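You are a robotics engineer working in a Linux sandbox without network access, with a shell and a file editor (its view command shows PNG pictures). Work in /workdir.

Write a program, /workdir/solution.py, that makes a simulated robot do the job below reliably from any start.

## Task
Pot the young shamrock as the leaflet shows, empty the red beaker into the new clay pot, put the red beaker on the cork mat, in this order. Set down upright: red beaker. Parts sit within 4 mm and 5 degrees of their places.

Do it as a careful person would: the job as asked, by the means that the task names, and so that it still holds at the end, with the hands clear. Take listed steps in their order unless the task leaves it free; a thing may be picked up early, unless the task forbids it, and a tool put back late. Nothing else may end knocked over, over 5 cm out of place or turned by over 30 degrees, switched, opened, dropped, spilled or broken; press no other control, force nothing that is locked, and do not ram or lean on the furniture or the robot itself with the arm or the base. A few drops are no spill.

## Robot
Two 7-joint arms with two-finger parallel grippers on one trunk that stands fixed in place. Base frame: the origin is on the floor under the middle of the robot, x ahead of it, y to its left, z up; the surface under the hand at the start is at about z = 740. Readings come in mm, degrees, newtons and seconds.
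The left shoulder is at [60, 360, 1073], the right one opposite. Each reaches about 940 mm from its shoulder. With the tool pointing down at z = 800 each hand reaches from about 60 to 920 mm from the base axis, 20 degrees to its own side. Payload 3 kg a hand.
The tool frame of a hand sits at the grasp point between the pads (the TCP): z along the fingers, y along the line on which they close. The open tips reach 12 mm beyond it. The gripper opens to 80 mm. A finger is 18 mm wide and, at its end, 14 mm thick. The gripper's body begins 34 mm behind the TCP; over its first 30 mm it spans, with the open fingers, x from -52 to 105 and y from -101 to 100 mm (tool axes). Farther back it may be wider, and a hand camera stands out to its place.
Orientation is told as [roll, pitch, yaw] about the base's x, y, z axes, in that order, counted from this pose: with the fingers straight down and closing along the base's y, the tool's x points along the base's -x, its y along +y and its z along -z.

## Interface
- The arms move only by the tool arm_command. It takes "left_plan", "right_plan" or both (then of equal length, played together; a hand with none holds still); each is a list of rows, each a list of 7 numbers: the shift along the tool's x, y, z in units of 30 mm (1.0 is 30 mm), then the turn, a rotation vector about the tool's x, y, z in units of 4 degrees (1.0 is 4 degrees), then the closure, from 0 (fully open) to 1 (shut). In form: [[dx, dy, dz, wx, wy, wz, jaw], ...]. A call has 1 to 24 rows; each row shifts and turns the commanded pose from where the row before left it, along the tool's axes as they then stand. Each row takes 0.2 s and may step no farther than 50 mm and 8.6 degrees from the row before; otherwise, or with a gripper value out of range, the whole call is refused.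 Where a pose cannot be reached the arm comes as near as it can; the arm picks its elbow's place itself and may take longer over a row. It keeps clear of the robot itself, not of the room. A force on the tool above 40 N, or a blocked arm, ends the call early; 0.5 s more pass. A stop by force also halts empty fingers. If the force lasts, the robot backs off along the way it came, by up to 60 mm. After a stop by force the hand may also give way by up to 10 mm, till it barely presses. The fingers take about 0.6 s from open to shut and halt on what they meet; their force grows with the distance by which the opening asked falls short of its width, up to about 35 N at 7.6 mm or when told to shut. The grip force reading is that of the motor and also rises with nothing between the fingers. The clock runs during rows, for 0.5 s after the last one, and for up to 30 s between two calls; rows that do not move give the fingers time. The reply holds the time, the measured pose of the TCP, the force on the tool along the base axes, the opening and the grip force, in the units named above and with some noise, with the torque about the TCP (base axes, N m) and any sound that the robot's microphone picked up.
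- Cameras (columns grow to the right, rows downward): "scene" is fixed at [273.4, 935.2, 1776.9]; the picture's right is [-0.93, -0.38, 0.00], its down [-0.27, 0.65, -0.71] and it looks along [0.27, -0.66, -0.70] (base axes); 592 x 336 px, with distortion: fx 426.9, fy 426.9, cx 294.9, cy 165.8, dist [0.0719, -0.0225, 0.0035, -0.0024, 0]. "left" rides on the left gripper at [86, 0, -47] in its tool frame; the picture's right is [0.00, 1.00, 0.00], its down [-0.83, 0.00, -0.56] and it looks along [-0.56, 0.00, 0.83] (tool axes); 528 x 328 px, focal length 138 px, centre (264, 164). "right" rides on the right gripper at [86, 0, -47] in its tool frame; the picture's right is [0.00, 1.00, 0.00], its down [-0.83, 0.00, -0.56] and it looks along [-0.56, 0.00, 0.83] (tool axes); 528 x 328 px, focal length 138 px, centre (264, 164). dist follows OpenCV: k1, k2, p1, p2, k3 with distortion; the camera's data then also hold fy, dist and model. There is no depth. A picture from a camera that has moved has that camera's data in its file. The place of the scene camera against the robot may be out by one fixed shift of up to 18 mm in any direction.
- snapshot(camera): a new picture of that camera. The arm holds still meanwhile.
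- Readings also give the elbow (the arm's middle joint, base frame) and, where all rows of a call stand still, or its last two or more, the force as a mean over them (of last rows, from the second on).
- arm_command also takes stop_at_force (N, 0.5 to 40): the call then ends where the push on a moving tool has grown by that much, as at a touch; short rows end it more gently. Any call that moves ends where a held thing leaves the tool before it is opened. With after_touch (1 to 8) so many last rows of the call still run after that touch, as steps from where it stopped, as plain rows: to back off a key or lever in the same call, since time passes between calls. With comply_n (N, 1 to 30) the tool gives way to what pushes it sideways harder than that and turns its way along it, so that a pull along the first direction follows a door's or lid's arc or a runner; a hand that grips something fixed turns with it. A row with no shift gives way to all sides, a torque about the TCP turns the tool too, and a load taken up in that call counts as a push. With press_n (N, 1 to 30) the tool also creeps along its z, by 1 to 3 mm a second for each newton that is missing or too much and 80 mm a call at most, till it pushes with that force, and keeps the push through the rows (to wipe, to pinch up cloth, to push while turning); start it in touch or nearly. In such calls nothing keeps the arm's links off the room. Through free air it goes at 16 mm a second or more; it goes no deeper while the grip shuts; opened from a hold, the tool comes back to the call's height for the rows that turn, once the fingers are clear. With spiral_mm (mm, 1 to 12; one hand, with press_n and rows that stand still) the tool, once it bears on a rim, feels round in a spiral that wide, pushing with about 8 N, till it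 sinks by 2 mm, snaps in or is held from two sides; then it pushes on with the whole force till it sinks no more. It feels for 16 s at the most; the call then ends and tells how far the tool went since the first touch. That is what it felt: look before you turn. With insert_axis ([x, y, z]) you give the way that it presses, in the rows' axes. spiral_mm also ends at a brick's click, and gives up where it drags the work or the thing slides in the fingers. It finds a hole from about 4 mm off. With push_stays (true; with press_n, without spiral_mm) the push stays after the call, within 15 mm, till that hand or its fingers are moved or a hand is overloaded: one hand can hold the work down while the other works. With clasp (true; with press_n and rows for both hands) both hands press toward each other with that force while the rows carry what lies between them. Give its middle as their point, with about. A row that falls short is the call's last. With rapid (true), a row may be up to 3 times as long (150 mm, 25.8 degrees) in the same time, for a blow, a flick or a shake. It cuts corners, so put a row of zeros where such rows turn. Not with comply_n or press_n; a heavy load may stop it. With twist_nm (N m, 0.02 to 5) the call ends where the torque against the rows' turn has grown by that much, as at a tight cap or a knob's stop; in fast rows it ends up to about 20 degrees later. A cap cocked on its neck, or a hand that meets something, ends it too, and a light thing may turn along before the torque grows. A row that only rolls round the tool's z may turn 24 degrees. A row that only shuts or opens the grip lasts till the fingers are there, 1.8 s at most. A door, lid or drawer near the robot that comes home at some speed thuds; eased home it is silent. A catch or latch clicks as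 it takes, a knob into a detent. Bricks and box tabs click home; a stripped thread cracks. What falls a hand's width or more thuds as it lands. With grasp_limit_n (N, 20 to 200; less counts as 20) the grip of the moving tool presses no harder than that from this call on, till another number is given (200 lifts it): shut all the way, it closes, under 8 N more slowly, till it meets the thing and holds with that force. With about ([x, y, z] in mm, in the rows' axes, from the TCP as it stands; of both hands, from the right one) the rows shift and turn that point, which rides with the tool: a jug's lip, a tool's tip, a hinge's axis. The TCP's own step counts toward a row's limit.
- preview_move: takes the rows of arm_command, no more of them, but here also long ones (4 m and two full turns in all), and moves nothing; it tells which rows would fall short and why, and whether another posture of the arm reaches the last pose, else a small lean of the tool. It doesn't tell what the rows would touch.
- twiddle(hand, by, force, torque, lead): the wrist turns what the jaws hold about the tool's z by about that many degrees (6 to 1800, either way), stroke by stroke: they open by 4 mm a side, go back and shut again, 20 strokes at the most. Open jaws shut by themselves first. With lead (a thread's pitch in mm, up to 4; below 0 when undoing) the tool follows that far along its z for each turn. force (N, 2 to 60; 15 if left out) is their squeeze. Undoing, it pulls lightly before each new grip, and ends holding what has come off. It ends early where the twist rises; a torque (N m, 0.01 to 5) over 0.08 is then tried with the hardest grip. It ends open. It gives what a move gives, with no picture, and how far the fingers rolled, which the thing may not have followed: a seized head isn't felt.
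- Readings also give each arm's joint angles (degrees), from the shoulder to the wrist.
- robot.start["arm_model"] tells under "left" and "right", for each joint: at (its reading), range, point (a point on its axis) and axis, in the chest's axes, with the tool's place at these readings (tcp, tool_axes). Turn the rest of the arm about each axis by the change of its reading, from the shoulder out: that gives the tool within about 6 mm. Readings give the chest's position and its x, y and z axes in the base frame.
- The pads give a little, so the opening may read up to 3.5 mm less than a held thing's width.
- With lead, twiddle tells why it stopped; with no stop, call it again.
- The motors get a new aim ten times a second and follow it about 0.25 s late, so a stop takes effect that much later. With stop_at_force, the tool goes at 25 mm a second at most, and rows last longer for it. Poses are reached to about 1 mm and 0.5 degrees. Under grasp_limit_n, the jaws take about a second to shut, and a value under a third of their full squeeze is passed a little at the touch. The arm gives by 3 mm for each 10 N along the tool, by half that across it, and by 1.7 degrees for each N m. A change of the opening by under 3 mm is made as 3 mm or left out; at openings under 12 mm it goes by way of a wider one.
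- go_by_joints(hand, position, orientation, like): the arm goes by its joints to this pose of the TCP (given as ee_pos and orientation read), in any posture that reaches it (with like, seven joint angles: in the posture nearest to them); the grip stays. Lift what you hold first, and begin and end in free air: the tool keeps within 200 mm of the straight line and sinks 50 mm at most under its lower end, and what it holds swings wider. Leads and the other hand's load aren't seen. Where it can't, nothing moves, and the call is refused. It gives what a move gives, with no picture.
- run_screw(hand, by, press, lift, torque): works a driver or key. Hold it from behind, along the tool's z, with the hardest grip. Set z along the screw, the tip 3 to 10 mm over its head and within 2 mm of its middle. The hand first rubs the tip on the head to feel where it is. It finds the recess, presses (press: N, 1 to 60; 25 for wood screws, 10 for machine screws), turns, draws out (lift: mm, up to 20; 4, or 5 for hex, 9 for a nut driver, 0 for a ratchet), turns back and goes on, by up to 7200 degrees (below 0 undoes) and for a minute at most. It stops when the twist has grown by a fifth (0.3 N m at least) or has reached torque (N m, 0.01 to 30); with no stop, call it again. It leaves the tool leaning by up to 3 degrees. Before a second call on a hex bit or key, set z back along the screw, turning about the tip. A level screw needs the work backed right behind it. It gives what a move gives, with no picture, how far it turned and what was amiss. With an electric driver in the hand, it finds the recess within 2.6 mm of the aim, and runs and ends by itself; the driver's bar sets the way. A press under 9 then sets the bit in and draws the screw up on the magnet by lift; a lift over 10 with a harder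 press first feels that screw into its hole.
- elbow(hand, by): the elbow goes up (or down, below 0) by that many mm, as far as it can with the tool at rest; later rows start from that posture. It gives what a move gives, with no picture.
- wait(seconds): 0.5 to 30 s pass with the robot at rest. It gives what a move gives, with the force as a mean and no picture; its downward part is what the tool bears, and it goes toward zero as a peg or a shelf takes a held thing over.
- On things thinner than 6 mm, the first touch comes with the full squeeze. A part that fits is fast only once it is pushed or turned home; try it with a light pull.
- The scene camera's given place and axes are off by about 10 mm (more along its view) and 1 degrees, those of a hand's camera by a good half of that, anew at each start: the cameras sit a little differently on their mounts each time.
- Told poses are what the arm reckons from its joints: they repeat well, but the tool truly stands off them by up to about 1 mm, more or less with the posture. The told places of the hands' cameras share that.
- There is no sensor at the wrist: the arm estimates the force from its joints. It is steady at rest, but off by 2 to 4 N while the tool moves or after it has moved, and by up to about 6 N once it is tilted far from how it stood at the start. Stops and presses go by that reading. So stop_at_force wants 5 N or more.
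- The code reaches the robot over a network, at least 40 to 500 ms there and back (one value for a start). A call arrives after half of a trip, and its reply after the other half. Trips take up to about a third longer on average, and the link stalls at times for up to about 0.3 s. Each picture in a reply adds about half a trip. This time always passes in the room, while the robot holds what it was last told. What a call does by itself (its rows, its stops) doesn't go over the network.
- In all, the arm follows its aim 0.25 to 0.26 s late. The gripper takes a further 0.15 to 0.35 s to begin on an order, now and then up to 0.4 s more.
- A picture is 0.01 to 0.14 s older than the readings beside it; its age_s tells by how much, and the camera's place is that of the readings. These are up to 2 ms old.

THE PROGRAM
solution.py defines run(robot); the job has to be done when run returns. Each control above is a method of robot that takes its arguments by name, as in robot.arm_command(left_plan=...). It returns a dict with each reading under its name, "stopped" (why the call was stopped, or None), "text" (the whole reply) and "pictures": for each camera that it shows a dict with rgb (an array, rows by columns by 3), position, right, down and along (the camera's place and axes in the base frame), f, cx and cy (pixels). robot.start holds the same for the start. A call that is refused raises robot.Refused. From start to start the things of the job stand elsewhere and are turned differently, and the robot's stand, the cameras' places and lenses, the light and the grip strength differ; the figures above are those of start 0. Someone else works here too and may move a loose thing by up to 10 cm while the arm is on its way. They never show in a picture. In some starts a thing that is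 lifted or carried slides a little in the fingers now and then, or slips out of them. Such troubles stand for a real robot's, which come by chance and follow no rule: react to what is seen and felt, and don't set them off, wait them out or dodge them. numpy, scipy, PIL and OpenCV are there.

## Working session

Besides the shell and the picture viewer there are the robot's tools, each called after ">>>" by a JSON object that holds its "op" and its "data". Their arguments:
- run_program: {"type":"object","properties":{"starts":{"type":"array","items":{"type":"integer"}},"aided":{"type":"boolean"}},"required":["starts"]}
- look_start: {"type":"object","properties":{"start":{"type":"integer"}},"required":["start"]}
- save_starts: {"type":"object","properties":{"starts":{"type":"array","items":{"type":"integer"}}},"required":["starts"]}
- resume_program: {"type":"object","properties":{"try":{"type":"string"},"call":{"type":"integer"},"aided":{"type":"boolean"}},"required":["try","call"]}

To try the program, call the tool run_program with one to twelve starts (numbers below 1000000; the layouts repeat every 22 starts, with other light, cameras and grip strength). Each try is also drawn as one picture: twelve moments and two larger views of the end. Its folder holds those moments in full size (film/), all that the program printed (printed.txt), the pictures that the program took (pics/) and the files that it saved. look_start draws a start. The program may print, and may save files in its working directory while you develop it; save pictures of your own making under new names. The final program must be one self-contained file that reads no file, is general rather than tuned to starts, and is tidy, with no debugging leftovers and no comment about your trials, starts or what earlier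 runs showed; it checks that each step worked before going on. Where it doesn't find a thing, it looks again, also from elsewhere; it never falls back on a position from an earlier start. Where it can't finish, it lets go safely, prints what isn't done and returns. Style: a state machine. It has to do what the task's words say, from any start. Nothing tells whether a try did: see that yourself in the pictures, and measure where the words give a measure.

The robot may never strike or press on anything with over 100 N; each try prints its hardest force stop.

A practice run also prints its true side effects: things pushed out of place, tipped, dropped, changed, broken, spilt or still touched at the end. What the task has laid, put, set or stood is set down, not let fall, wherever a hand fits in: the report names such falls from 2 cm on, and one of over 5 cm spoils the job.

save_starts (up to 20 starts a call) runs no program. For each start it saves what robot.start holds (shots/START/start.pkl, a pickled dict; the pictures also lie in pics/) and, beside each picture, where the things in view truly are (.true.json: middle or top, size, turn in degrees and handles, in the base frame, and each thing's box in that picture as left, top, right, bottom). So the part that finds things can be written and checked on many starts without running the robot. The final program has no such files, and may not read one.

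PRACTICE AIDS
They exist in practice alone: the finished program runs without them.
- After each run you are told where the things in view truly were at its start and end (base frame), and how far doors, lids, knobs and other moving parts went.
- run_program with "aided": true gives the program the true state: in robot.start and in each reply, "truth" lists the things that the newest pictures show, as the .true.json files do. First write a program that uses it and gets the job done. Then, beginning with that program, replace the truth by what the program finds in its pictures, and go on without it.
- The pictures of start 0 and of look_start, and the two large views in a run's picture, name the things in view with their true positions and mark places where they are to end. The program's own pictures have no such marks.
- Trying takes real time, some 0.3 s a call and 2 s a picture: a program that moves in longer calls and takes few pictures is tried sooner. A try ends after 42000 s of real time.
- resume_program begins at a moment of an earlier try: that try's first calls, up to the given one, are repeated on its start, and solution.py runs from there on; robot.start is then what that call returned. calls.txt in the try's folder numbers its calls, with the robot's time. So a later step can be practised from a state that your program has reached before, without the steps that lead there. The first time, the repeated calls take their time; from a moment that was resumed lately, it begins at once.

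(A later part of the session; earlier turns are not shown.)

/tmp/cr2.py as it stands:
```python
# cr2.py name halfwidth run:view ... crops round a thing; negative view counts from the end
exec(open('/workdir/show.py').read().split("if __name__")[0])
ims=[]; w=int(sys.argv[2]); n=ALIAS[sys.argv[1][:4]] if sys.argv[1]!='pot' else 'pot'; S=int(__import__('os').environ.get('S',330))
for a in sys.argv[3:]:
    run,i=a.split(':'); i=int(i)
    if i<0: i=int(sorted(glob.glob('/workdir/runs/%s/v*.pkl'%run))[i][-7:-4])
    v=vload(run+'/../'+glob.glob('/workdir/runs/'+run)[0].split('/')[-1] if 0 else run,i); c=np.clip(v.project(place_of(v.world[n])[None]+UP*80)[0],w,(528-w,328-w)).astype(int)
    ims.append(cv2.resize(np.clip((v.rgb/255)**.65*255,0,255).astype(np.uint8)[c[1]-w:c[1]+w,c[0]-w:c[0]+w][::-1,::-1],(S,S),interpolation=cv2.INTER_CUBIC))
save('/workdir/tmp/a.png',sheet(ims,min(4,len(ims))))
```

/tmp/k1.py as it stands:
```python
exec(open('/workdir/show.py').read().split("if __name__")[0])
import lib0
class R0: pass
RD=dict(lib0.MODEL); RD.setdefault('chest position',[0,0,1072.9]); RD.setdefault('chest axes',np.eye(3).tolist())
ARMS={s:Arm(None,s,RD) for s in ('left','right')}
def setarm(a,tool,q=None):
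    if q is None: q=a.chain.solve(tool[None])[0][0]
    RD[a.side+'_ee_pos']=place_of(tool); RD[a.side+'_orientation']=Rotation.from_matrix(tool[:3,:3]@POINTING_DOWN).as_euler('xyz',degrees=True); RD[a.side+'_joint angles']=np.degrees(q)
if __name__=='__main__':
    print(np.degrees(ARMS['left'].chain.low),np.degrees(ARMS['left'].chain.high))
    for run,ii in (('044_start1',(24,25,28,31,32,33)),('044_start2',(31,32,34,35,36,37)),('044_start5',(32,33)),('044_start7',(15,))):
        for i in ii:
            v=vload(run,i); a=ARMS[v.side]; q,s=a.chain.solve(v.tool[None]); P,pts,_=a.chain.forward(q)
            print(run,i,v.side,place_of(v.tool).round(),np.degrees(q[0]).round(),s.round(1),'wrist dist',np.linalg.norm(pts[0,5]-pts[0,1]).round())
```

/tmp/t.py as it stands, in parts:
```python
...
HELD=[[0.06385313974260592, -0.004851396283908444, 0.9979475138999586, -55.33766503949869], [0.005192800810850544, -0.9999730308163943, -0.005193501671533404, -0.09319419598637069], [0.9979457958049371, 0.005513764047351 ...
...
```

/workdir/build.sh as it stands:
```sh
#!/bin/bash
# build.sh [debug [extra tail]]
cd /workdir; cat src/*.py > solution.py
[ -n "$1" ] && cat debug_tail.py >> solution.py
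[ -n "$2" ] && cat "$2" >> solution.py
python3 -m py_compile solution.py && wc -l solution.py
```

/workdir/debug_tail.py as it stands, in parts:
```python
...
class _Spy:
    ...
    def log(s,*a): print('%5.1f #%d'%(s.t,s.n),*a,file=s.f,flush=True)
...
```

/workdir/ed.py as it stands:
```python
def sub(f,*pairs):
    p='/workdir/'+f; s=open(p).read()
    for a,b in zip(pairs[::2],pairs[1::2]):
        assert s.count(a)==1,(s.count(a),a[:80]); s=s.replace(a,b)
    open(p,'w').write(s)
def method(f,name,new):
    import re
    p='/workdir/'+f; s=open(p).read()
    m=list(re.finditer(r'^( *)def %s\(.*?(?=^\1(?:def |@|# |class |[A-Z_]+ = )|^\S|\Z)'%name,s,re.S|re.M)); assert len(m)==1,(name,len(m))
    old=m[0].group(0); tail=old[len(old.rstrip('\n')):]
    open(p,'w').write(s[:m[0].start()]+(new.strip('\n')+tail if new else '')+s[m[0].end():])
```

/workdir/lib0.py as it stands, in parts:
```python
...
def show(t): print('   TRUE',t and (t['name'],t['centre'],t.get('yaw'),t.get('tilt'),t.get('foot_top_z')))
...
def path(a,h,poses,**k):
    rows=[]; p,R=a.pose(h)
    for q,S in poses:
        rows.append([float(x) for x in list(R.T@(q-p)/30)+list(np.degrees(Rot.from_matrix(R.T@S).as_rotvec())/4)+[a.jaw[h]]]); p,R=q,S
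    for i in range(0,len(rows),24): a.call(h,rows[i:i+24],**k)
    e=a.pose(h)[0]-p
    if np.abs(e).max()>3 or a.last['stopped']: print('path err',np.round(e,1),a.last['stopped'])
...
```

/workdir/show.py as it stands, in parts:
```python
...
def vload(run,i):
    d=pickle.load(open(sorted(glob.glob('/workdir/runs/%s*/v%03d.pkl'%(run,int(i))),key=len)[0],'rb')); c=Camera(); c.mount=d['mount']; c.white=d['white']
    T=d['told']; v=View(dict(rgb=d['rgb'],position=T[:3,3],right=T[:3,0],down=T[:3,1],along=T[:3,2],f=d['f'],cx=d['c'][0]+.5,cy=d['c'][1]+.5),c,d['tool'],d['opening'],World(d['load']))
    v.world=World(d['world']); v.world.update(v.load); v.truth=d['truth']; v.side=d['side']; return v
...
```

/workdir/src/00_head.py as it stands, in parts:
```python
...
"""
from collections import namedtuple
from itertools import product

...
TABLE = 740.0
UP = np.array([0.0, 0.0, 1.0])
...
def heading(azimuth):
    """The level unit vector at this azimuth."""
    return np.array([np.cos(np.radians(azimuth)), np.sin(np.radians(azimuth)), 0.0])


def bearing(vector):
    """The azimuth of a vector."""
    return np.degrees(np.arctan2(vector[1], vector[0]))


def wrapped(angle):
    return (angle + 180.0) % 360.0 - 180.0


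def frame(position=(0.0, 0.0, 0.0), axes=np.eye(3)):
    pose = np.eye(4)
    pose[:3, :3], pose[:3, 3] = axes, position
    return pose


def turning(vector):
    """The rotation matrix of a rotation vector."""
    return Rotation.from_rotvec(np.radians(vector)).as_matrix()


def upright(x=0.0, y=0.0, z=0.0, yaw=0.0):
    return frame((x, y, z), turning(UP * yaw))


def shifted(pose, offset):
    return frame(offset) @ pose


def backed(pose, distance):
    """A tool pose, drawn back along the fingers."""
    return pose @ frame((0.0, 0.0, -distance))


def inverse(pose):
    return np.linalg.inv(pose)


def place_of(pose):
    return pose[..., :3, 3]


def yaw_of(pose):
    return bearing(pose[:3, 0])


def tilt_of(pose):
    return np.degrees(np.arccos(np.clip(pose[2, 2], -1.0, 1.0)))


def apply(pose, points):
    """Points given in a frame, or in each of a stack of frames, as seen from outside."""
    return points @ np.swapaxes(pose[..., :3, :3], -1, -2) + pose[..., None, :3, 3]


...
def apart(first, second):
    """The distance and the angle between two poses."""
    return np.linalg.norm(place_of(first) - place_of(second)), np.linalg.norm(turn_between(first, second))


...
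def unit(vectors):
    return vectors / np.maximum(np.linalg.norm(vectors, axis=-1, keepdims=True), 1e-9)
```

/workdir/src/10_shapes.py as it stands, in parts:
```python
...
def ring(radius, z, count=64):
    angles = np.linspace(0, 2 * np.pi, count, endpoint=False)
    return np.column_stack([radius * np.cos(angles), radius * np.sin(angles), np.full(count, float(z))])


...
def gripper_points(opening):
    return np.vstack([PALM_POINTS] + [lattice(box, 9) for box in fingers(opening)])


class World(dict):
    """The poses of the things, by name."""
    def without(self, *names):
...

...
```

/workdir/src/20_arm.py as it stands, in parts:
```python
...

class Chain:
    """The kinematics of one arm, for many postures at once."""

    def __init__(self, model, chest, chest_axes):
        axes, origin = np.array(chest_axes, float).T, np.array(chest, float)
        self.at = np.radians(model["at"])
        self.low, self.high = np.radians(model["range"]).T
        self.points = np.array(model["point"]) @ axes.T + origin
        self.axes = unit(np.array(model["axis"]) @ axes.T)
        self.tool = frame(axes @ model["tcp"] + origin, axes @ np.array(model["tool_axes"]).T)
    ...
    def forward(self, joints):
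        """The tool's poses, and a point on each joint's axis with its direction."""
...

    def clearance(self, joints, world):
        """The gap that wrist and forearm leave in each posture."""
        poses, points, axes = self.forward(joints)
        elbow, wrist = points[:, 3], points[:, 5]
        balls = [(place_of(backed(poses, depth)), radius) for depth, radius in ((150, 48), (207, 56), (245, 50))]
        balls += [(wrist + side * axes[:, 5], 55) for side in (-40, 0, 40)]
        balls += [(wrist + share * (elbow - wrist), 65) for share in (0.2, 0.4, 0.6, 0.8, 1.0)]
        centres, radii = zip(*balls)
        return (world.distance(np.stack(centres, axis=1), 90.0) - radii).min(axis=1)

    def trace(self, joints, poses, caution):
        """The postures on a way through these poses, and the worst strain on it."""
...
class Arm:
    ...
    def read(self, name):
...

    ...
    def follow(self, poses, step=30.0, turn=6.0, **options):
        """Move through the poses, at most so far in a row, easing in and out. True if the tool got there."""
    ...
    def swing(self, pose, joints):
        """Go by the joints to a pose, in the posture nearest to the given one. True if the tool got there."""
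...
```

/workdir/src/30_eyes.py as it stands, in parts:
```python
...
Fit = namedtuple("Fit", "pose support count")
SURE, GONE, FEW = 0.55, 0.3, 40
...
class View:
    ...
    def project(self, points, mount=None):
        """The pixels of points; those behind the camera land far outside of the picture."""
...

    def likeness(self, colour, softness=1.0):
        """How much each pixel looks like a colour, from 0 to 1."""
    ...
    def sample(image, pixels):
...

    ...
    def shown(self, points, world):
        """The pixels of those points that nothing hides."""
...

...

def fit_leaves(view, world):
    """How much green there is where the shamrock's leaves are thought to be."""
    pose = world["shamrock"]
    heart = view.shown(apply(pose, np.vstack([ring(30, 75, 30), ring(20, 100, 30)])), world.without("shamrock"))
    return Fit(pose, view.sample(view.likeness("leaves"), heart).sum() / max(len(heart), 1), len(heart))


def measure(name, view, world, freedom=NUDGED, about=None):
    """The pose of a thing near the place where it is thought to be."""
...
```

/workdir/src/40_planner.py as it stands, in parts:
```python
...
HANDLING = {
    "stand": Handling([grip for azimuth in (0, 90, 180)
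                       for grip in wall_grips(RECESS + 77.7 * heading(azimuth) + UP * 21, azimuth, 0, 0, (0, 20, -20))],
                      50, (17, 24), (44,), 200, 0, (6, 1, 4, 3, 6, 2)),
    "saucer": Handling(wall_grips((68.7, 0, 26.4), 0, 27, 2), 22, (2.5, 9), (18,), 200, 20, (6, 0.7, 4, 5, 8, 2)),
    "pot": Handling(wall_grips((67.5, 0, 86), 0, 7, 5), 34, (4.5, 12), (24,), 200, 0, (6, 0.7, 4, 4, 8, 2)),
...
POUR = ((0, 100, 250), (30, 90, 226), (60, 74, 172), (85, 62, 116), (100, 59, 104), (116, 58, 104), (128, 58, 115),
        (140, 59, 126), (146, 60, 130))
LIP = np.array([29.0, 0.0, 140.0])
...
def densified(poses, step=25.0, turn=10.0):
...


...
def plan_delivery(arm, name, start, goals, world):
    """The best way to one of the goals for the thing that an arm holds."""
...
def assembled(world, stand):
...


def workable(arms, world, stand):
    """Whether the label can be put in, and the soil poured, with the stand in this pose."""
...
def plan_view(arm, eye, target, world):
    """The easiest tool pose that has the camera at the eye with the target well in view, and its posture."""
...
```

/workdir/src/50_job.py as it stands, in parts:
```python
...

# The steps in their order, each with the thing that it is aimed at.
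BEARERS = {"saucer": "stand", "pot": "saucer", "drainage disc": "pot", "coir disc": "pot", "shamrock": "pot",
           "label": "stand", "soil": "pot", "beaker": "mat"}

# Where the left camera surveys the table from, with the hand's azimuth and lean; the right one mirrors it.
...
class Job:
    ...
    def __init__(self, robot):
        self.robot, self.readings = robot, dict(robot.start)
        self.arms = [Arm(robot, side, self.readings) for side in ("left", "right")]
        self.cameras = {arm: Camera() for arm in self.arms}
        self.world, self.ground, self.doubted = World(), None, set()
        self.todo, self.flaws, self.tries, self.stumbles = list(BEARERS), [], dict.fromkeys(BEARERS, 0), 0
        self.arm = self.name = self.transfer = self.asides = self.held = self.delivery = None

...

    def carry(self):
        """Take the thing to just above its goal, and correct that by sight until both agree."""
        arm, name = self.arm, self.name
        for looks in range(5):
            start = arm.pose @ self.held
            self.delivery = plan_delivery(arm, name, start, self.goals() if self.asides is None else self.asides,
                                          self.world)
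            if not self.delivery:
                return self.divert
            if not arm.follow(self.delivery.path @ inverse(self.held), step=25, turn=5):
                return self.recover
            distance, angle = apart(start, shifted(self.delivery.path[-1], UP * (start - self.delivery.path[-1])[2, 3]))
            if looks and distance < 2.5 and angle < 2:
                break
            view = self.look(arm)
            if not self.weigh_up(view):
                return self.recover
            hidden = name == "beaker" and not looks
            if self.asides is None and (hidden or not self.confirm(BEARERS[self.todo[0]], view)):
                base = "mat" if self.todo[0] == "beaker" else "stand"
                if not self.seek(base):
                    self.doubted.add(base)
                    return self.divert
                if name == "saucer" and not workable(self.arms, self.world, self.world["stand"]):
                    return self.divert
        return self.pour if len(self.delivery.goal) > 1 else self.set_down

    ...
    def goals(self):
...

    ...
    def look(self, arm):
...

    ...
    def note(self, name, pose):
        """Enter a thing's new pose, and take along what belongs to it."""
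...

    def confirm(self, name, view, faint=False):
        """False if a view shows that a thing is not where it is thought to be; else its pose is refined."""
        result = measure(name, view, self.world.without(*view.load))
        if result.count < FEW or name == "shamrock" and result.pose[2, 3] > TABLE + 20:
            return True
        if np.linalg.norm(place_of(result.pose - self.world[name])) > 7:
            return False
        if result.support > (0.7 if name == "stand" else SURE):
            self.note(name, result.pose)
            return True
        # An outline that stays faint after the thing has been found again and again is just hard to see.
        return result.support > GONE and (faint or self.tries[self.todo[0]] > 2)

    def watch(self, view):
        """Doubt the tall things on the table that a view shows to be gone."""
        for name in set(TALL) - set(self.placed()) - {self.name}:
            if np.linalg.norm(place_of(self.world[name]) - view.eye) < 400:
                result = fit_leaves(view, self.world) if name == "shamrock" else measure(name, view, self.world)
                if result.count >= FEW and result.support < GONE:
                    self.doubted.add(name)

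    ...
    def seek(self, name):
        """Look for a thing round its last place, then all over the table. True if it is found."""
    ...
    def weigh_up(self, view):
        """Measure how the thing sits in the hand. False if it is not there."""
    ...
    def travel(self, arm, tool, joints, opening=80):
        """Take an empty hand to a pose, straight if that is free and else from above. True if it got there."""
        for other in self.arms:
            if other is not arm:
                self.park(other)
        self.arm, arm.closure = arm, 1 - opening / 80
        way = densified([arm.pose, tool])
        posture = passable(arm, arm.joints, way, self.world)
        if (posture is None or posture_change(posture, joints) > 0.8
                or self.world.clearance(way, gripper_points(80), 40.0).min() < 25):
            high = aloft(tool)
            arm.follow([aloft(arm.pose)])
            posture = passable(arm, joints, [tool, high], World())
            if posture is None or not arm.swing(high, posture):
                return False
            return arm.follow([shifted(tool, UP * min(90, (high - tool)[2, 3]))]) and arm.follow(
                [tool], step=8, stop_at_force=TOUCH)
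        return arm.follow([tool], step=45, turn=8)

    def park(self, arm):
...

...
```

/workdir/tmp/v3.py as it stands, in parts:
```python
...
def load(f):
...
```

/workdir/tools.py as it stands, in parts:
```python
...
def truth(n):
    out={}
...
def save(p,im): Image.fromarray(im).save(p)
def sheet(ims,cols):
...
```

View /workdir/tmp/a.png

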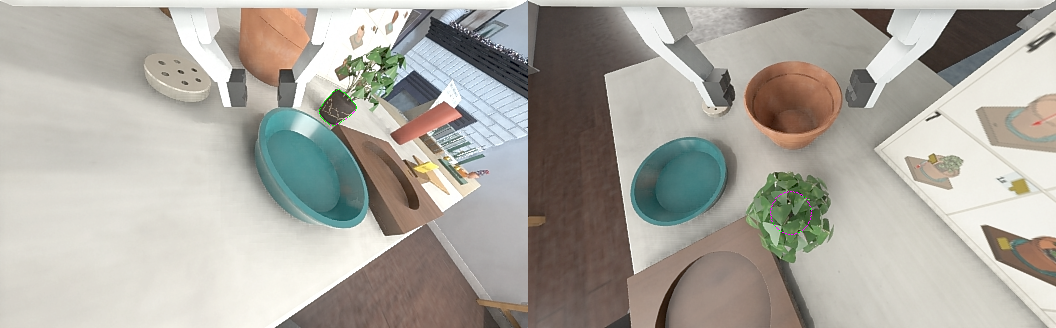

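```bash
cd /workdir && cat > /tmp/a1.py <<'E'
__name__='x'
exec(open('/tmp/k1.py').read())
for s,a in ARMS.items():
    q=np.radians([[10,20,0,95,0,85,0.]]); P,pts,ax=a.chain.forward(q)
    print(s,(pts[0]-pts[0,5]).round()[3:].tolist(),ax[0,3:].round(2).tolist())
def terr(v,k,P):
    K={'stand':10,'pot':43,'mat':2.5}[k]; return (place_of(P)-v.truth[k]['centre'])[:2].round(1)
for d in sorted(glob.glob('runs/0[45]*_start*')):
    n=0
    for f in sorted(glob.glob(d+'/v*.pkl')):
        D=pickle.load(open(f,'rb'))
        if 'beaker' not in D['load']: continue
        b=D['load']['beaker']; near=[k for k in ('pot','mat') if np.linalg.norm(place_of(b-D['world'][k])[:2])<(115 if k=='pot' else 10)]
        if not near or n>=3: continue
        v=vload(d[5:],f[-7:-4]); n+=1; out=''
        for k in (['stand','pot'] if near[0]=='pot' else ['mat']):
            r=measure(k,v,v.world.without('beaker')); out+=' %s %.2f/%d %s>%s'%(k,r.support,r.count,terr(v,k,v.world[k]),terr(v,k,r.pose))
        if n!=2: print(d[5:],f[-7:-4],out)
E
python3 /tmp/a1.py
```

```text
left [[-377.0, 67.0, 88.0], [0.0, 0.0, 0.0], [0.0, 0.0, 0.0], [45.0, -8.0, -131.0]] [[0.17, 0.98, -0.0], [-0.89, 0.16, 0.42], [0.17, 0.98, 0.0], [0.34, -0.06, 0.94]]
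right [[-377.0, -66.0, 87.0], [0.0, 0.0, 0.0], [0.0, 0.0, 0.0], [45.0, 8.0, -131.0]] [[-0.17, 0.98, 0.0], [0.89, 0.16, -0.42], [-0.17, 0.98, -0.0], [-0.34, -0.06, -0.94]]
041_start4 100  mat 0.00/0 [ 0.1 -0.6]>[ 0.1 -0.6]
041_start4 103  mat 0.00/0 [0.2 0.2]>[0.2 0.2]
044_start0 070  mat 0.00/0 [ 1.3 -0.3]>[ 1.3 -0.3]
044_start1 076  mat 0.00/0 [ 1.2 -0.3]>[ 1.2 -0.3]
044_start6 089  mat 0.00/0 [ 0.3 -1.6]>[ 0.3 -1.6]
044_start6 092  mat 0.00/0 [ 0.6 -0.2]>[ 0.6 -0.2]
044_start7 067  mat 0.00/0 [ 0.9 -0.4]>[ 0.9 -0.4]
052_start10 098  mat 0.00/35 [ 0.3 -0.2]>[ 0.3 -0.2]
052_start12 082  mat 0.00/12 [-0.6 -0.1]>[-0.6 -0.1]
052_start13 074  mat 0.00/0 [-0.7 -1.2]>[-0.7 -1.2]
052_start13 077  mat 0.00/0 [-0.7 -1.2]>[-0.7 -1.2]
052_start8 123  mat 0.00/0 [-1. -0.]>[-1. -0.]
```

```bash
cd /workdir && sed -i "s/115 if k=='pot' else 10/140 if k=='pot' else 0/" /tmp/a1.py && python3 /tmp/a1.py | tail -n +3; grep -h POUR runs/0[45]*/log.txt | cut -c1-150
```

```text
041_start4 096  stand 0.00/0 [-0.5 -0.5]>[-0.5 -0.5] pot 0.93/14 [-0.2 -0.6]>[ 0.4 -0.8]
041_start4 099  stand 1.00/2 [0.1 0.1]>[-0. -0.] pot 0.94/16 [0.4 0. ]>[ 0.4 -0.4]
044_start0 066  stand 0.00/0 [0.1 1.6]>[0.1 1.6] pot 1.00/20 [1.  1.4]>[0.7 0.8]
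044_start0 069  stand 0.00/0 [0.6 0.7]>[0.6 0.7] pot 0.80/20 [1.5 0.6]>[1.1 0. ]
044_start1 072  stand 1.00/4 [-1.2  1. ]>[-1.2  0.7] pot 1.00/5 [-0.3  0.4]>[0.8 0.1]
044_start1 075  stand 1.00/4 [0.8 3.8]>[0.8 3.5] pot 1.00/7 [1.7 3.2]>[1.8 3.1]
044_start6 085  stand 1.00/8 [-0.6  0.2]>[-0.4  0.4] pot 0.91/22 [-0.8 -0.1]>[0.4 0.4]
044_start6 088  stand 1.00/8 [0.6 0.6]>[0.6 0.7] pot 0.88/24 [0.4 0.3]>[0.3 1. ]
044_start7 063  stand 0.00/0 [-1.1  0.8]>[-1.1  0.8] pot 0.90/21 [-1.7  1. ]>[-1.7  1.1]
044_start7 066  stand 0.00/0 [-1.   1.4]>[-1.   1.4] pot 0.76/21 [-1.6  1.6]>[-0.9  0.4]
051_start6 001  stand 1.00/7 [0.6 0.6]>[0.6 0.7] pot 0.96/24 [0.4 0.3]>[0.7 0.8]
052_start10 087  stand 0.00/24 [ 1.2 -0.9]>[ 1.2 -0.9] pot 0.00/57 [ 0.5 -0.8]>[ 0.6 -1.1]
052_start10 091  stand 0.00/10 [ 1.2 -0.9]>[ 1.2 -0.9] pot 0.05/55 [ 0.5 -0.8]>[ 0.5 -0.9]
052_start11 068  stand 0.00/0 [-0.1  0.2]>[-0.1  0.2] pot 0.00/7 [-1.2  0.9]>[0.5 0.5]
052_start11 098  stand 0.00/0 [ 0.4 -0.2]>[ 0.4 -0.2] pot 0.33/6 [-0.8  0.4]>[-0.1 -1.3]
052_start12 071  stand 0.00/15 [-1.   0.1]>[-1.   0.1] pot 0.31/49 [-1.7  1.3]>[-2.1  0.9]
052_start12 075  stand 0.00/8 [-1.   0.1]>[-1.   0.1] pot 0.31/49 [-1.7  1.3]>[-2.1  0.7]
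052_start13 070  stand 0.00/0 [ 0.8 -0.2]>[ 0.8 -0.2] pot 1.00/15 [-0.6 -0.4]>[-0.4 -0.1]
052_start13 073  stand 0.00/0 [ 0.8 -0.2]>[ 0.8 -0.2] pot 0.88/16 [-0.6 -0.4]>[-0.2  0.2]
052_start8 118  stand 0.00/0 [-1.1 -0.6]>[-1.1 -0.6] pot 0.79/14 [ 2.1 -4.1]>[ 0.6 -4. ]
052_start8 121  stand 0.95/43 [-1.1 -0.6]>[-1.6 -0.7] pot 0.59/39 [ 2.1 -4.1]>[ 2.6 -3. ]
639.6 #298 POUR az -132 plant-rel 63 e(0.5,-0.8,-0.8) e(2.9,-0.7,2.1 t0/1) TRUEMISS (-1.1,2.4) z784 tilt0
485.4 #240 POUR az -31 plant-rel 313 e(-1.7,1.3,-0.8) e(0.6,-0.6,0.7) TRUEMISS (-0.3,-0.4) z784 tilt0
466.3 #237 POUR az -141 plant-rel 8 e(-0.6,-0.4,-0.8) e(0.1,0.5,0.6) TRUEMISS (2.7,0.8) z784 tilt0
535.8 #353 POUR az -33 plant-rel 285 e(2.1,-4.1,-0.8) e(-0.0,0.7,0.8) TRUEMISS (-4.5,-1.1) z784 tilt0
```

```bash
cd /workdir && python3 - <<'E'
from ed import *
method('src/20_arm.py','clearance','''
    def clearance(self, joints, world):
        """The gap that wrist and forearm leave in each posture; the forearm joins the wrist from one side."""
        poses, points, axes = self.forward(joints)
        elbow, wrist, aside = points[:, 3], points[:, 5], axes[:, 5]
        back = axes[:, 4] * np.sign(np.sum(axes[:, 4] * (elbow - wrist), axis=1, keepdims=True))
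        balls = [(place_of(backed(poses, depth)), radius) for depth, radius in ((150, 48), (207, 56), (245, 50))]
        balls += [(wrist + out * aside + up * back, radius) for out, up, radius in FOREARM]
        centres, radii = zip(*balls, (elbow, 65))
        return (world.distance(np.stack(centres, axis=1), 90.0) - radii).min(axis=1)
''')
sub('src/20_arm.py','''class Chain:
''','''# Balls that fill the forearm: their offsets from the wrist, sideways and toward the elbow, and their radii.
FOREARM = ((-8, 0, 55), (35, 0, 56), (72, 0, 57), (85, 60, 46), (80, 120, 44), (50, 180, 55), (0, 220, 62), (0, 300, 65))


class Chain:
''')
method('src/30_eyes.py','fit_leaves','''
def fit_leaves(view, world):
    """How much green there is where the shamrock's leaves are thought to be."""
    pose = world["shamrock"]
    heart = view.shown(apply(pose, np.vstack([ring(30, 90, 30), ring(20, 105, 30)])), world.without("shamrock"))
    green = cv2.dilate(view.likeness("leaves"), np.ones((5, 5)))
    return Fit(pose, view.sample(green, heart).sum() / max(len(heart), 1), len(heart))
''')
method('src/50_job.py','carry','''
    def carry(self):
        """Take the thing to just above its goal, and correct that by sight until both agree."""
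        arm, name = self.arm, self.name
        for looks in count():
            start = arm.pose @ self.held
            self.delivery = plan_delivery(arm, name, start, self.goals() if self.asides is None else self.asides,
                                          self.world)
            if not self.delivery:
                return self.divert
            if not arm.follow(self.delivery.path @ inverse(self.held), step=25, turn=5):
                return self.recover
            distance, angle = apart(start, shifted(self.delivery.path[-1], UP * (start - self.delivery.path[-1])[2, 3]))
            if looks == 5 or looks and distance < 2.5 and angle < 2:
                return self.pour if len(self.delivery.goal) > 1 else self.set_down
            view = self.look(arm)
            if not self.weigh_up(view):
                return self.recover
            if self.asides is None and name in BEARERS and not self.confirm(BEARERS[name], view):
                if not self.seek("stand"):
                    self.doubted.add("stand")
                    return self.divert
                if name == "saucer" and not workable(self.arms, self.world, self.world["stand"]):
                    return self.divert
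''')
method('src/50_job.py','confirm','''
    def confirm(self, name, view, faint=False):
        """False if a view shows that a thing is not where it is thought to be; else its pose is refined."""
        result = measure(name, view, self.world.without(*view.load))
        if result.count < FEW or name == "shamrock" and result.pose[2, 3] > TABLE + 20:
            return True
        near = np.linalg.norm(place_of(result.pose - self.world[name])) < 7
        if near and result.support > (0.7 if name == "stand" else SURE):
            self.note(name, result.pose)
            return True
        return near and faint and result.support > GONE or not self.alarm(name)

    def alarm(self, name):
        """Whether to heed a view that misses a thing: one found again and again in one step is just hard to see."""
        self.alarms[self.todo[0], name] += 1
        return self.alarms[self.todo[0], name] <= 2
''')
sub('src/50_job.py','''                if result.count >= FEW and result.support < GONE:
''','''                if result.count >= FEW and result.support < GONE and self.alarm(name):
''','''# The steps in their order, each with the thing that it is aimed at.
BEARERS = {"saucer": "stand", "pot": "saucer", "drainage disc": "pot", "coir disc": "pot", "shamrock": "pot",
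           "label": "stand", "soil": "pot", "beaker": "mat"}
''','''STEPS = ("saucer", "pot", "drainage disc", "coir disc", "shamrock", "label", "soil", "beaker")

# What each part is aimed at while it is carried. The beaker hides its goals, so it goes by the last look at them.
BEARERS = {"saucer": "stand", "pot": "saucer", "drainage disc": "pot", "coir disc": "pot", "shamrock": "pot",
           "label": "stand"}
''','''        self.todo, self.flaws, self.tries, self.stumbles = list(BEARERS), [], dict.fromkeys(BEARERS, 0), 0
''','''        self.todo, self.flaws = list(STEPS), []
        self.tries, self.alarms, self.stumbles = Counter(), Counter(), 0
''')
sub('src/00_head.py','from collections import namedtuple','from collections import Counter, namedtuple','from itertools import product','from itertools import count, product')
E
grep -n "count" src/*.py | grep -v "\.count" | head -30; cat mkresume.py; grep -n "beaker\|beak" runs/052_start11/log.txt | sed -n 2,14p | cut -c1-140
```

```text
src/00_head.py:9:from itertools import count, product
src/10_shapes.py:3:def ring(radius, z, count=64):
src/10_shapes.py:4:    angles = np.linspace(0, 2 * np.pi, count, endpoint=False)
src/10_shapes.py:5:    return np.column_stack([radius * np.cos(angles), radius * np.sin(angles), np.full(count, float(z))])
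src/20_arm.py:22:        count = len(joints)
src/20_arm.py:23:        turned, moved = np.tile(np.eye(3), (count, 1, 1)), np.zeros((count, 3))
src/20_arm.py:24:        points, axes = np.empty((count, 7, 3)), np.empty((count, 7, 3))
src/20_arm.py:30:        poses = np.tile(np.eye(4), (count, 1, 1))
src/20_arm.py:141:        count = int(np.ceil(marks[-1] / calls + 1.6))
src/20_arm.py:142:        pace = np.minimum(1.0, np.minimum(np.arange(1, count + 1), np.arange(count, 0, -1)) / 2.5)
src/30_eyes.py:54:Fit = namedtuple("Fit", "pose support count")
src/30_eyes.py:258:        groups, counts = [], dict.fromkeys(freedom, 0)
src/30_eyes.py:261:            # From very near, a millimetre is more than a pixel and counts as the unit of error.
src/30_eyes.py:264:            counts[name] += len(points)
src/30_eyes.py:282:    return {name: Fit(pose_at(name, values), close[name] / max(counts[name], 1), counts[name]) for name in freedom}
src/40_planner.py:82:        count = int(max(np.divide(apart(first, second), (step, turn)))) + 1
src/40_planner.py:83:        dense += [blend(first, second, share / count) for share in range(1, count + 1)]
src/40_planner.py:94:    count, length = tools.shape[:2]
src/40_planner.py:95:    gaps = world.clearance(tools.reshape(-1, 4, 4), riders).reshape(count, length).min(axis=1)
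src/40_planner.py:96:    costs, joints = np.full(count, np.inf), np.zeros((count, 7))
src/40_planner.py:139:    count = int(max(np.linalg.norm(place_of(end - start)[:2]) / 25, abs(turn) / 10)) + 2
src/40_planner.py:141:                            turning(UP * turn * (share - 1)) @ end[:3, :3]) for share in np.linspace(0, 1, count)])
src/40_planner.py:145:    tight = np.ones(count, bool)
src/50_job.py:140:        for looks in count():
# mkresume.py run view first_todo -> prints tail that restores the job's state
import sys,pickle,glob,lib0
run,i,first=sys.argv[1],int(sys.argv[2]),sys.argv[3]; cams={}
for k in range(1,i+1):
    d=pickle.load(open('/workdir/runs/%s/v%03d.pkl'%(run,k),'rb')); cams[d['side']]=(d['mount'],d['white'])
    if k==11: g=d['world']
for k in range(i+1,200):
    if all(c[1] is not None for c in cams.values()): break
    e=pickle.load(open('/workdir/runs/%s/v%03d.pkl'%(run,k),'rb'))
    if cams[e['side']][1] is None: cams[e['side']]=(e['mount'],e['white'])
st=dict(cams={k:(m.tolist(),w.tolist()) for k,(m,w) in cams.items()},world={k:p.tolist() for k,p in d['world'].items()},g={k:p.tolist() for k,p in g.items()},side=d['side'],truth=d['truth'])
print('STATE=%r\nFIRST=%r\nMODEL=%r'%(st,first,lib0.MODEL))
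print('''
_J=Job.__init__
def _init(self,robot):
    robot.start.setdefault('arm_model',MODEL); robot.start.setdefault('chest position',[0,0,1072.9]); robot.start.setdefault('chest axes',np.eye(3).tolist())
    _J(self,robot); robot.T.update(STATE['truth'])
    if 'left_ee_pos' not in self.readings: self.readings.update(robot.wait(seconds=.5))
    for a in self.arms:
        self.cameras[a].mount,self.cameras[a].white=map(np.array,STATE['cams'][a.side])
        if a.side==STATE['side']: self.arm=a
    self.world=World({k:np.array(p) for k,p in STATE['world'].items()}); self.todo=self.todo[self.todo.index(FIRST):]
    self.ground=cv2.convexHull(np.vstack([apply(np.array(p),SHAPES[n].skin)[:,:2] for n,p in STATE['g'].items()]).astype(np.float32))
    self.survey=lambda:self.choose
Job.__init__=_init
''')
103:358.6 #193 choose == soil: beaker right grip0 cost5  (0s cpu)
104:368.8 #197 confirm v59 beaker True s0.97/152 e(-1.4,-1.3,-0.1) 
105:371.1 #199 confirm v60 beaker True s0.99/172 e(-0.9,-1.2,-0.1) 
106:373.3 #201 confirm v61 beaker True s1.00/200 e(-1.3,-1.1,-0.1) 
107:375.6 #203 confirm v62 beaker True s0.97/236 e(-1.2,-0.8,-0.1) 
108:377.8 #205 confirm v63 beaker True s1.00/250 e(-0.9,-1.0,-0.1) 
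109:380.0 #207 confirm v64 beaker True s0.96/250 e(-1.3,-1.2,-0.1) 
110:382.0 #209 confirm v65 beaker True s0.90/250 e(-1.3,-1.1,-0.1) 
111:384.0 #211 confirm v66 beaker True s0.00/0 e(-1.3,-1.1,-0.1) 
119:410.6 #227 REL beak g0 o53.2 t0 1.4 0.0 0.1 > 1.4 0.0 0.1
122:419.4 #232 examine v72 beaker True s0.96/101 e(0.6,-0.3,-0.1) 
124:422.4 #234 judge beaker TRUEMISS (-59.9,139.2) z740 tilt0 todo 2  
125:422.4 #234 choose == soil: beaker right grip0 cost5  (0s cpu)
```

```bash
cd /workdir && python3 - <<'E'
from ed import *
sub('src/00_head.py','from itertools import count, product','from itertools import product')
sub('src/50_job.py','for looks in count():','for looks in range(6):')
E
python3 mkresume.py 052_start11 58 soil > /tmp/st11.py; sed -n 100,104p runs/052_start11/log.txt | cut -c1-100; sed -n 191,196p runs/052_start11/calls.txt | cut -c1-120
cat > /tmp/x_watch.py <<'E'

def lip_of(P): R=apply(P,ring(29,140)); return R[R[:,2].argmin()]
def HOOK(job,S):
    def pour():
        arm=job.arm; other=[a for a in job.arms if a is not arm][0]; G=job.delivery.goal; tools=G@inverse(job.held)
        pot=place_of(job.world['pot']); az=bearing(lip_of(G[5])-pot); ta=bearing(place_of(backed(tools[5],100))-pot); side=np.sign(wrapped(az-ta))
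        S.log('lip az %.0f tool az %.0f plant-rel %.0f'%(az,ta,(az-yaw_of(job.world['shamrock']))%360))
        arm.follow(tools[:5],step=15,turn=4)
        tgt=pot+55*heading(az)+UP*85
        for da,r,h in ((80,120,110),(90,130,140),(100,140,170),(110,150,200)):
            ch=plan_view(other,tgt+r*heading(az+side*da)+UP*h,tgt,job.world)
            if ch and other.swing(shifted(ch[0],UP*120),ch[1]) and other.follow([ch[0]],step=10,stop_at_force=6): S.log('eye',da,r,h); break
        fine=densified(tools[4:],5,1); tl=np.array([tilt_of(t@job.held) for t in fine]); k0=0
        for T in (108,112,115,118,121,124,127,130,133,136,140,145):
            k=int(np.abs(tl-T).argmin()); arm.follow(fine[k0:k+1],step=5,turn=1); k0=k; job.look(other); S.log('tilt',T,'v',S.views)
        job.park(other); job.todo.pop(0)
        arm.follow(tools[::-1],step=15,turn=5); return job.carry
    job.pour=pour
E
cat /tmp/st11.py /tmp/x_watch.py > /tmp/t.py; ./build.sh debug /tmp/t.py
```

```text
358.6 #193 confirm v58 stand True s1.00/165 e(-0.1,0.2,0.1 y-0) 
358.6 #193 examine v58 label True s0.98/57 e(-0.3,0.5,-0.3 y-1) 
358.6 #193 judge label TRUEMISS (-0.2,0.2) z747 tilt0 todo 2  
358.6 #193 choose == soil: beaker right grip0 cost5  (0s cpu)
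368.8 #197 confirm v59 beaker True s0.97/152 e(-1.4,-1.3,-0.1) 
191 356.9 s arm_command
192 358.6 s arm_command
193 358.8 s snapshot
194 360.6 s arm_command
195 363.7 s go_by_joints
196 368.8 s arm_command
1643 solution.py
```

>>> {"op": "resume_program", "data": {"try": "052_start11", "call": 193, "aided": true}}

```text
start 11: the program ran to its end; ended at 479 s after 74 calls; force stops 0; side effects: none; picture: runs/053_start11/film.png
truly, at the start (base frame, mm): wooden pot stand middle [816.0, -64.0, 750.0], turned -80.0 degrees; yellow name label middle [618.0, -166.0, 769.0], turned -115.0 degrees; glazed saucer middle [624.0, 147.0, 753.0], turned -173.0 degrees; new clay pot middle [834.0, 158.0, 783.0], turned -66.0 degrees; drainage disc middle [648.0, 360.0, 746.0], turned -155.0 degrees; coir disc middle [553.0, 382.0, 747.0], turned 111.0 degrees; young shamrock middle [774.0, -291.0, 763.0], turned 130.0 degrees; red beaker middle [779.0, -395.0, 810.0], turned 159.0 degrees; cork mat top [638.0, -369.0, 745.0], turned -94.0 degrees; second young leaf tuft middle [753.0, -309.0, 834.0], turned to 0.0 degrees (shut -45.0, open 60.0); first young leaf tuft middle [750.0, -274.0, 830.0], turned to 0.0 degrees (shut -45.0, open 60.0); third young leaf tuft middle [784.0, -315.0, 838.0], turned to 0.0 degrees (shut -45.0, open 60.0); fifth young leaf tuft middle [782.0, -265.0, 834.0], turned to 0.0 degrees (shut -45.0, open 60.0); fourth young leaf tuft middle [801.0, -290.0, 836.0], turned to 0.0 degrees (shut -45.0, open 60.0); cork mat middle [638.0, -369.0, 743.0], turned -94.0 degrees; little label block middle [618.0, -166.0, 750.0], turned -115.0 degrees
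truly, at the end (base frame, mm): wooden pot stand middle [816.0, -64.0, 750.0], turned -80.0 degrees; yellow name label middle [730.0, -79.0, 769.0], turned -80.0 degrees; glazed saucer middle [832.0, -62.0, 759.0], turned 168.0 degrees; new clay pot middle [832.0, -63.0, 795.0], turned -89.0 degrees; young shamrock middle [831.0, -61.0, 807.0], turned 155.0 degrees; red beaker middle [638.0, -368.0, 816.0], turned 170.0 degrees; cork mat top [638.0, -369.0, 745.0], turned -94.0 degrees; cork mat middle [638.0, -369.0, 743.0], turned -94.0 degrees
truly, parts that move: second young leaf tuft turns from -45 (shut) to 60 (open) degrees: 0 at the start, -13.8 to 0 on the way, -0.6 at the end; first young leaf tuft turns from -45 (shut) to 60 (open) degrees: 0 at the start, -0.6 to 0 on the way, -0.5 at the end; third young leaf tuft turns from -45 (shut) to 60 (open) degrees: 0 at the start, -0.9 to 0.8 on the way, 0.8 at the end; fifth young leaf tuft turns from -45 (shut) to 60 (open) degrees: 0 at the start, -29.8 to 0 on the way, -0.5 at the end; fourth young leaf tuft turns from -45 (shut) to 60 (open) degrees: 0 at the start, 0 to 0 on the way, 0 at the end
```

```bash
cd /workdir && grep -E "lip az|eye|tilt [0-9]|END|STOP|TEXT|Trace" runs/053_start11/log.txt | cut -c1-130 | tr '\n' ';'; cat > /tmp/cr3.py <<'E'
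exec(open('/workdir/show.py').read().split("if __name__")[0])
ims=[]; run=sys.argv[1]
for i in range(int(sys.argv[2]),int(sys.argv[3])+1):
    v=vload(run,i); w=62; c=np.clip(v.project(place_of(v.world['pot'])[None]*(1,1,0)*.4+.6*apply(inverse(v.told)@v.told,place_of(v.world['pot'])[None])*(1,1,0)+UP*835)[0]+np.array(eval(sys.argv[4])),w,(528-w,328-w)).astype(int)
    ims.append(cv2.resize(np.clip((v.rgb/255)**.6*255,0,255).astype(np.uint8)[c[1]-w:c[1]+w,c[0]-w:c[0]+w][::-1,::-1],(300,300),interpolation=cv2.INTER_CUBIC))
save('/workdir/tmp/a.png',sheet(ims,min(4,len(ims))))
E
python3 show.py 053_start11 13: 18: cols=2
```

```text
394.9 #25 lip az -65 tool az -96 plant-rel 140;405.1 #29 tilt 108 v 11;407.4 #31 tilt 112 v 12;409.4 #33 tilt 115 v 13;411.6 #35 tilt 118 v 14;413.6 #37 tilt 121 v 15;415.7 #39 tilt 124 v 16;417.6 #41 tilt 127 v 17;419.6 #43 tilt 130 v 18;421.6 #45 tilt 133 v 19;423.7 #47 tilt 136 v 20;425.9 #49 tilt 140 v 21;428.4 #51 tilt 145 v 22;444.7 #57    STOP arm_command stopped in row 7 (right hand): the force on the tool changed by as much as was asked; the ;478.5 #74 END todo [] [] sauc (0.8,0.1) z746 tilt0 pot (1.8,-0.1) z752 tilt0 drai (-0.2,0.3) z759 tilt0 coir (0.8,0.1) z771 tilt0 ;
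```

View /workdir/tmp/a.png

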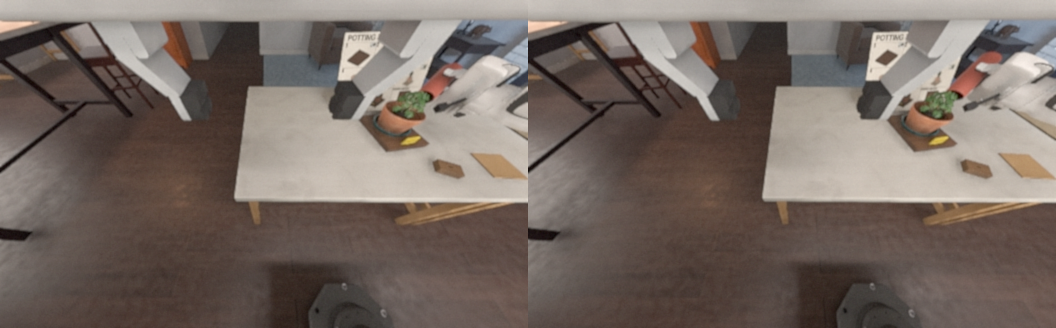

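```bash
cd /workdir && cat > /tmp/p1.py <<'E'
exec(open('/tmp/pl.py').read())
W=assembled(World(),upright(800,0,740,0)); W=W.without('label'); pot=W['pot']; grip=HANDLING['beaker'].grips[0].tool
hand=apply(grip,gripper_points(58)); sk=np.vstack([ring(r,z,48) for r,z in ((29.4,139.7),(27,139.7),(29,125),(28.5,110))])
def P(t,r,h,side,skew): return pot@upright(-r,0,h,-skew*np.sign(side))@frame(axes=turning((0,t,0)))@upright(*-LIP,side)
for side,skew in ((90,15),(90,25),(90,0),(60,15),(60,0),(75,15),(105,20),(120,25),(45,0),(30,0),(0,0)):
  for r in (56,59):
    s=''
    for t in (100,110,116,122,128,134,140,146):
        hs=np.arange(86,170); T=np.array([P(t,r,h,side,skew) for h in hs])
        a=W.clearance(T,sk)>=3; b=W.clearance(T,hand)>=5
        f=lambda ok: hs[len(ok)-np.argmin(ok[::-1])] if not ok.all() and ok[-1] else (hs[0] if ok.all() else 999)
        s+=' %3d/%3d'%(f(a),f(b))
    print(side,skew,r,s)
E
python3 /tmp/p1.py
```

```text
90 15 56   86/ 86 103/ 91 107/ 95 108/ 99 113/103 119/106 125/110 131/113
90 15 59   87/ 86  92/ 91  99/ 95 103/ 99 111/102 116/106 123/109 130/113
90 25 56  109/ 86 111/ 91 112/ 95 115/ 98 119/102 124/106 129/109 134/113
90 25 59   97/ 86 105/ 91 108/ 95 110/ 98 116/102 122/106 126/109 132/113
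90 0 56   86/116  86/124  94/128 102/130 109/134 116/136 123/139 129/141
90 0 59   86/115  86/121  90/125  99/129 106/132 114/134 121/136 127/139
60 15 56   86/ 86 103/ 86 107/ 86 108/ 91 113/ 97 119/102 125/109 131/116
60 15 59   87/ 86  92/ 86  99/ 86 103/ 90 111/ 96 116/102 123/109 130/116
60 0 56   86/ 92  86/102  94/108 102/114 109/120 116/126 123/132 129/139
60 0 59   86/ 90  86/102  90/108  99/114 106/120 114/127 121/133 127/140
75 15 56   86/ 86 103/ 86 107/ 86 108/ 88 113/ 92 119/ 97 125/102 131/106
75 15 59   87/ 86  92/ 86  99/ 86 103/ 88 111/ 93 116/ 97 123/102 130/106
105 20 56   99/ 98 108/104 110/107 111/110 116/113 122/116 127/118 132/119
105 20 59   87/ 98 100/104 104/107 106/110 113/112 119/114 125/116 131/119
120 25 56  109/121 111/115 112/117 115/120 119/123 124/125 129/126 134/125
120 25 59   97/121 105/115 108/117 110/120 116/123 122/124 126/122 132/124
45 0 56   86/ 93  86/103  94/109 102/115 109/121 116/127 123/134 129/141
45 0 59   86/ 92  86/103  90/109  99/115 106/122 114/128 121/135 127/142
30 0 56   86/ 95  86/105  94/111 102/116 109/122 116/128 123/134 129/141
30 0 59   86/ 94  86/105  90/112  99/117 106/123 114/129 121/136 127/143
0 0 56   86/ 97  86/108  94/112 102/118 109/123 116/128 123/135 129/142
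0 0 59   86/ 96  86/108  90/114  99/119 106/125 114/131 121/137 127/144
```

```bash
cd /workdir && grep -n "" runs/053_start11/calls.txt | sed -n '214,222p' | tr '\n' ';'; grep -E "weigh_up" runs/053_start11/log.txt | cut -c1-120 | head -3; python3 - <<'E'
import pickle,numpy as np
d=pickle.load(open('/workdir/runs/053_start11/v010.pkl','rb'))
open('/tmp/st11h.py','w').write(open('/tmp/st11.py').read()+'\nHELD=%r\n'%(np.linalg.inv(d['tool'])@d['load']['beaker']).tolist())
E
cat > /tmp/x_p.py <<'E'

def lip_of(P): R=apply(P,ring(29,140)); return R[R[:,2].argmin()]
def HOOK(job,S):
    job.name='beaker'; job.held=np.array(HELD); job.arm.closure=1.0; arm=job.arm
    def go():
        pot=job.world['pot']; yaw=yaw_of(job.world['shamrock'])
        goals=np.array([[upright(*place_of(pot),yaw+az+180+a*sense) @ upright(-r-OUT,0,h,-15*np.sign(side)) @ frame(axes=turning((0,t,0))) @ upright(*-LIP,side) for t,r,h,a in TAB] for az in AZ for side in (90,-90,60,-60,75,-75) for sense in (1,-1)])
        job.delivery=plan_delivery(arm,'beaker',arm.pose@job.held,goals,job.world); arm.follow(job.delivery.path@inverse(job.held))
        G=job.delivery.goal; tools=G@inverse(job.held); S.log('POURED plant-rel',[round((bearing(lip_of(g)-place_of(pot))-yaw)%360) for g in G[[4,-1]]])
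        ok=arm.follow(tools[:5],step=15,turn=4) and arm.follow(tools[5:],step=STEP,turn=TURN); S.wait(seconds=1.)
        arm.follow([shifted(arm.pose,UP*120)]); arm.follow([shifted(arm.pose,unit((arm.chain.shoulder*(1,1.6,1)-place_of(arm.pose))*(1,1,0))*250)])
        job.park=lambda a:0; other=[a for a in job.arms if a is not arm][0]; az=bearing(lip_of(G[-3])-place_of(pot))
        for d in (heading(az)*60+UP*270,heading(az)*20+(-90,0,330),(-60,60,380)):
            ch=plan_view(other,place_of(pot)+d,place_of(pot),job.world)
            if ch and other.swing(*ch): job.look(other)
        job.todo=[]; globals()['AFTER']=False
    job.survey=go
OLD=[(t,r,h,0) for t,r,h in POUR]; TAB=OLD; OUT=0; STEP=5; TURN=1; NOTCH=(50,130,200,275,347); TUFT=(25,97,175,245,325); AZ=NOTCH
E
cat > xp.sh <<'E'
#!/bin/bash
cat /tmp/${ST:-st11h}.py /tmp/x_p.py > /tmp/t.py; echo "$1" >> /tmp/t.py; /workdir/build.sh debug /tmp/t.py
E
chmod +x xp.sh; ./xp.sh "AZ=TUFT; OUT=3"
```

```text
214:214 389.1 s arm_command;215:215 389.3 s snapshot;216:216 393.2 s arm_command;217:217 393.4 s snapshot;218:218 394.9 s arm_command;219:219 398.6 s arm_command;220:220 402.3 s arm_command;221:221 405.1 s arm_command;222:222 405.3 s snapshot;389.1 #22 weigh_up v9 True o53.2 priore(-0.8,-1.1,-0.4) s0.00/0 e(-0.8,-1.1,-0.4) 
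393.2 #24 weigh_up v10 True o53.2 priore(-0.4,-0.9,0.1) s0.00/0 e(-0.4,-0.9,0.1) 
441.0 #55 weigh_up v23 True o53.2 priore(-0.8,-0.8,0.0) s0.00/0 e(-0.8,-0.8,0.0) 
1646 solution.py
```

>>> {"op": "resume_program", "data": {"try": "053_start11", "call": 217}}

```text
start 11: the program ran to its end; ended at 441 s after 17 calls; force stops 0; side effects: rp beaker tipped; rp beaker is still touched; picture: runs/054_start11/film.png
truly, at the start (base frame, mm): wooden pot stand middle [816.0, -64.0, 750.0], turned -80.0 degrees; yellow name label middle [618.0, -166.0, 769.0], turned -115.0 degrees; glazed saucer middle [624.0, 147.0, 753.0], turned -173.0 degrees; new clay pot middle [834.0, 158.0, 783.0], turned -66.0 degrees; drainage disc middle [648.0, 360.0, 746.0], turned -155.0 degrees; coir disc middle [553.0, 382.0, 747.0], turned 111.0 degrees; young shamrock middle [774.0, -291.0, 763.0], turned 130.0 degrees; red beaker middle [779.0, -395.0, 810.0], turned 159.0 degrees; cork mat top [638.0, -369.0, 745.0], turned -94.0 degrees; second young leaf tuft middle [753.0, -309.0, 834.0], turned to 0.0 degrees (shut -45.0, open 60.0); first young leaf tuft middle [750.0, -274.0, 830.0], turned to 0.0 degrees (shut -45.0, open 60.0); third young leaf tuft middle [784.0, -315.0, 838.0], turned to 0.0 degrees (shut -45.0, open 60.0); fifth young leaf tuft middle [782.0, -265.0, 834.0], turned to 0.0 degrees (shut -45.0, open 60.0); fourth young leaf tuft middle [801.0, -290.0, 836.0], turned to 0.0 degrees (shut -45.0, open 60.0); cork mat middle [638.0, -369.0, 743.0], turned -94.0 degrees; little label block middle [618.0, -166.0, 750.0], turned -115.0 degrees
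truly, at the end (base frame, mm): wooden pot stand middle [816.0, -64.0, 750.0], turned -80.0 degrees; yellow name label middle [730.0, -79.0, 769.0], turned -80.0 degrees; glazed saucer middle [832.0, -62.0, 759.0], turned 168.0 degrees; new clay pot middle [832.0, -63.0, 795.0], turned -89.0 degrees; young shamrock middle [821.0, -48.0, 807.0], turned 143.0 degrees; red beaker middle [777.0, -46.0, 1054.0], turned -147.0 degrees; cork mat top [638.0, -369.0, 745.0], turned -94.0 degrees; second young leaf tuft middle [805.0, -70.0, 878.0], turned to -0.7 degrees (shut -45.0, open 60.0); third young leaf tuft middle [836.0, -68.0, 882.0], turned to -0.5 degrees (shut -45.0, open 60.0); first young leaf tuft middle [794.0, -37.0, 874.0], turned to -0.3 degrees (shut -45.0, open 60.0); fifth young leaf tuft middle [823.0, -21.0, 878.0], turned to -0.4 degrees (shut -45.0, open 60.0); fourth young leaf tuft middle [847.0, -40.0, 879.0], turned to 0.1 degrees (shut -45.0, open 60.0); little label block middle [618.0, -166.0, 750.0], turned -115.0 degrees; leaflet middle [1066.0, -54.0, 873.0], turned -84.0 degrees
truly, parts that move: second young leaf tuft turns from -45 (shut) to 60 (open) degrees: 0 at the start, -0.7 to 0 on the way, -0.7 at the end; first young leaf tuft turns from -45 (shut) to 60 (open) degrees: 0 at the start, -0.5 to 0 on the way, -0.3 at the end; third young leaf tuft turns from -45 (shut) to 60 (open) degrees: 0 at the start, -0.5 to 0 on the way, -0.5 at the end; fifth young leaf tuft turns from -45 (shut) to 60 (open) degrees: 0 at the start, -0.5 to 0 on the way, -0.4 at the end; fourth young leaf tuft turns from -45 (shut) to 60 (open) degrees: 0 at the start, 0 to 0.1 on the way, 0.1 at the end
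```

```bash
cd /workdir && grep -E "POURED|STOP|TEXT" runs/054_start11/log.txt | cut -c1-150; python3 - <<'E'
s=open('/tmp/x_p.py').read()
s=s.replace("        ok=arm.follow(tools[:5]","""        cmd=arm.command; tr=[]; job.look(arm); p0=np.array(S.T['shamrock']['centre'][:2]+[S.T['shamrock']['yaw']])
        def c2(rows,**k):
            cmd(rows,**k); tr.append('%.0f:%d,%d,%d'%(tilt_of(arm.pose@job.held),*(np.array(S.T['shamrock']['centre'][:2]+[S.T['shamrock']['yaw']])-p0)))
        arm.command=c2
        ok=arm.follow(tools[:5]""").replace("        arm.follow([shifted(arm.pose,UP*120)]); arm.follow(","        arm.follow(tools[::-1],step=15,turn=5); arm.command=cmd; S.log('PLANT',*tr); arm.follow(").replace("arm.follow(tools[5:],step=STEP,turn=TURN)","all(arm.follow([t],step=STEP,turn=TURN) for t in tools[5:])")
open('/tmp/x_p.py','w').write(s)
E
./xp.sh "AZ=TUFT; OUT=3"; S=300 python3 /tmp/cr2.py pot 80 054_start11:-3 054_start11:-2 054_start11:-1
```

```text
407.2 #3 POURED plant-rel [325, 325]
1650 solution.py
```

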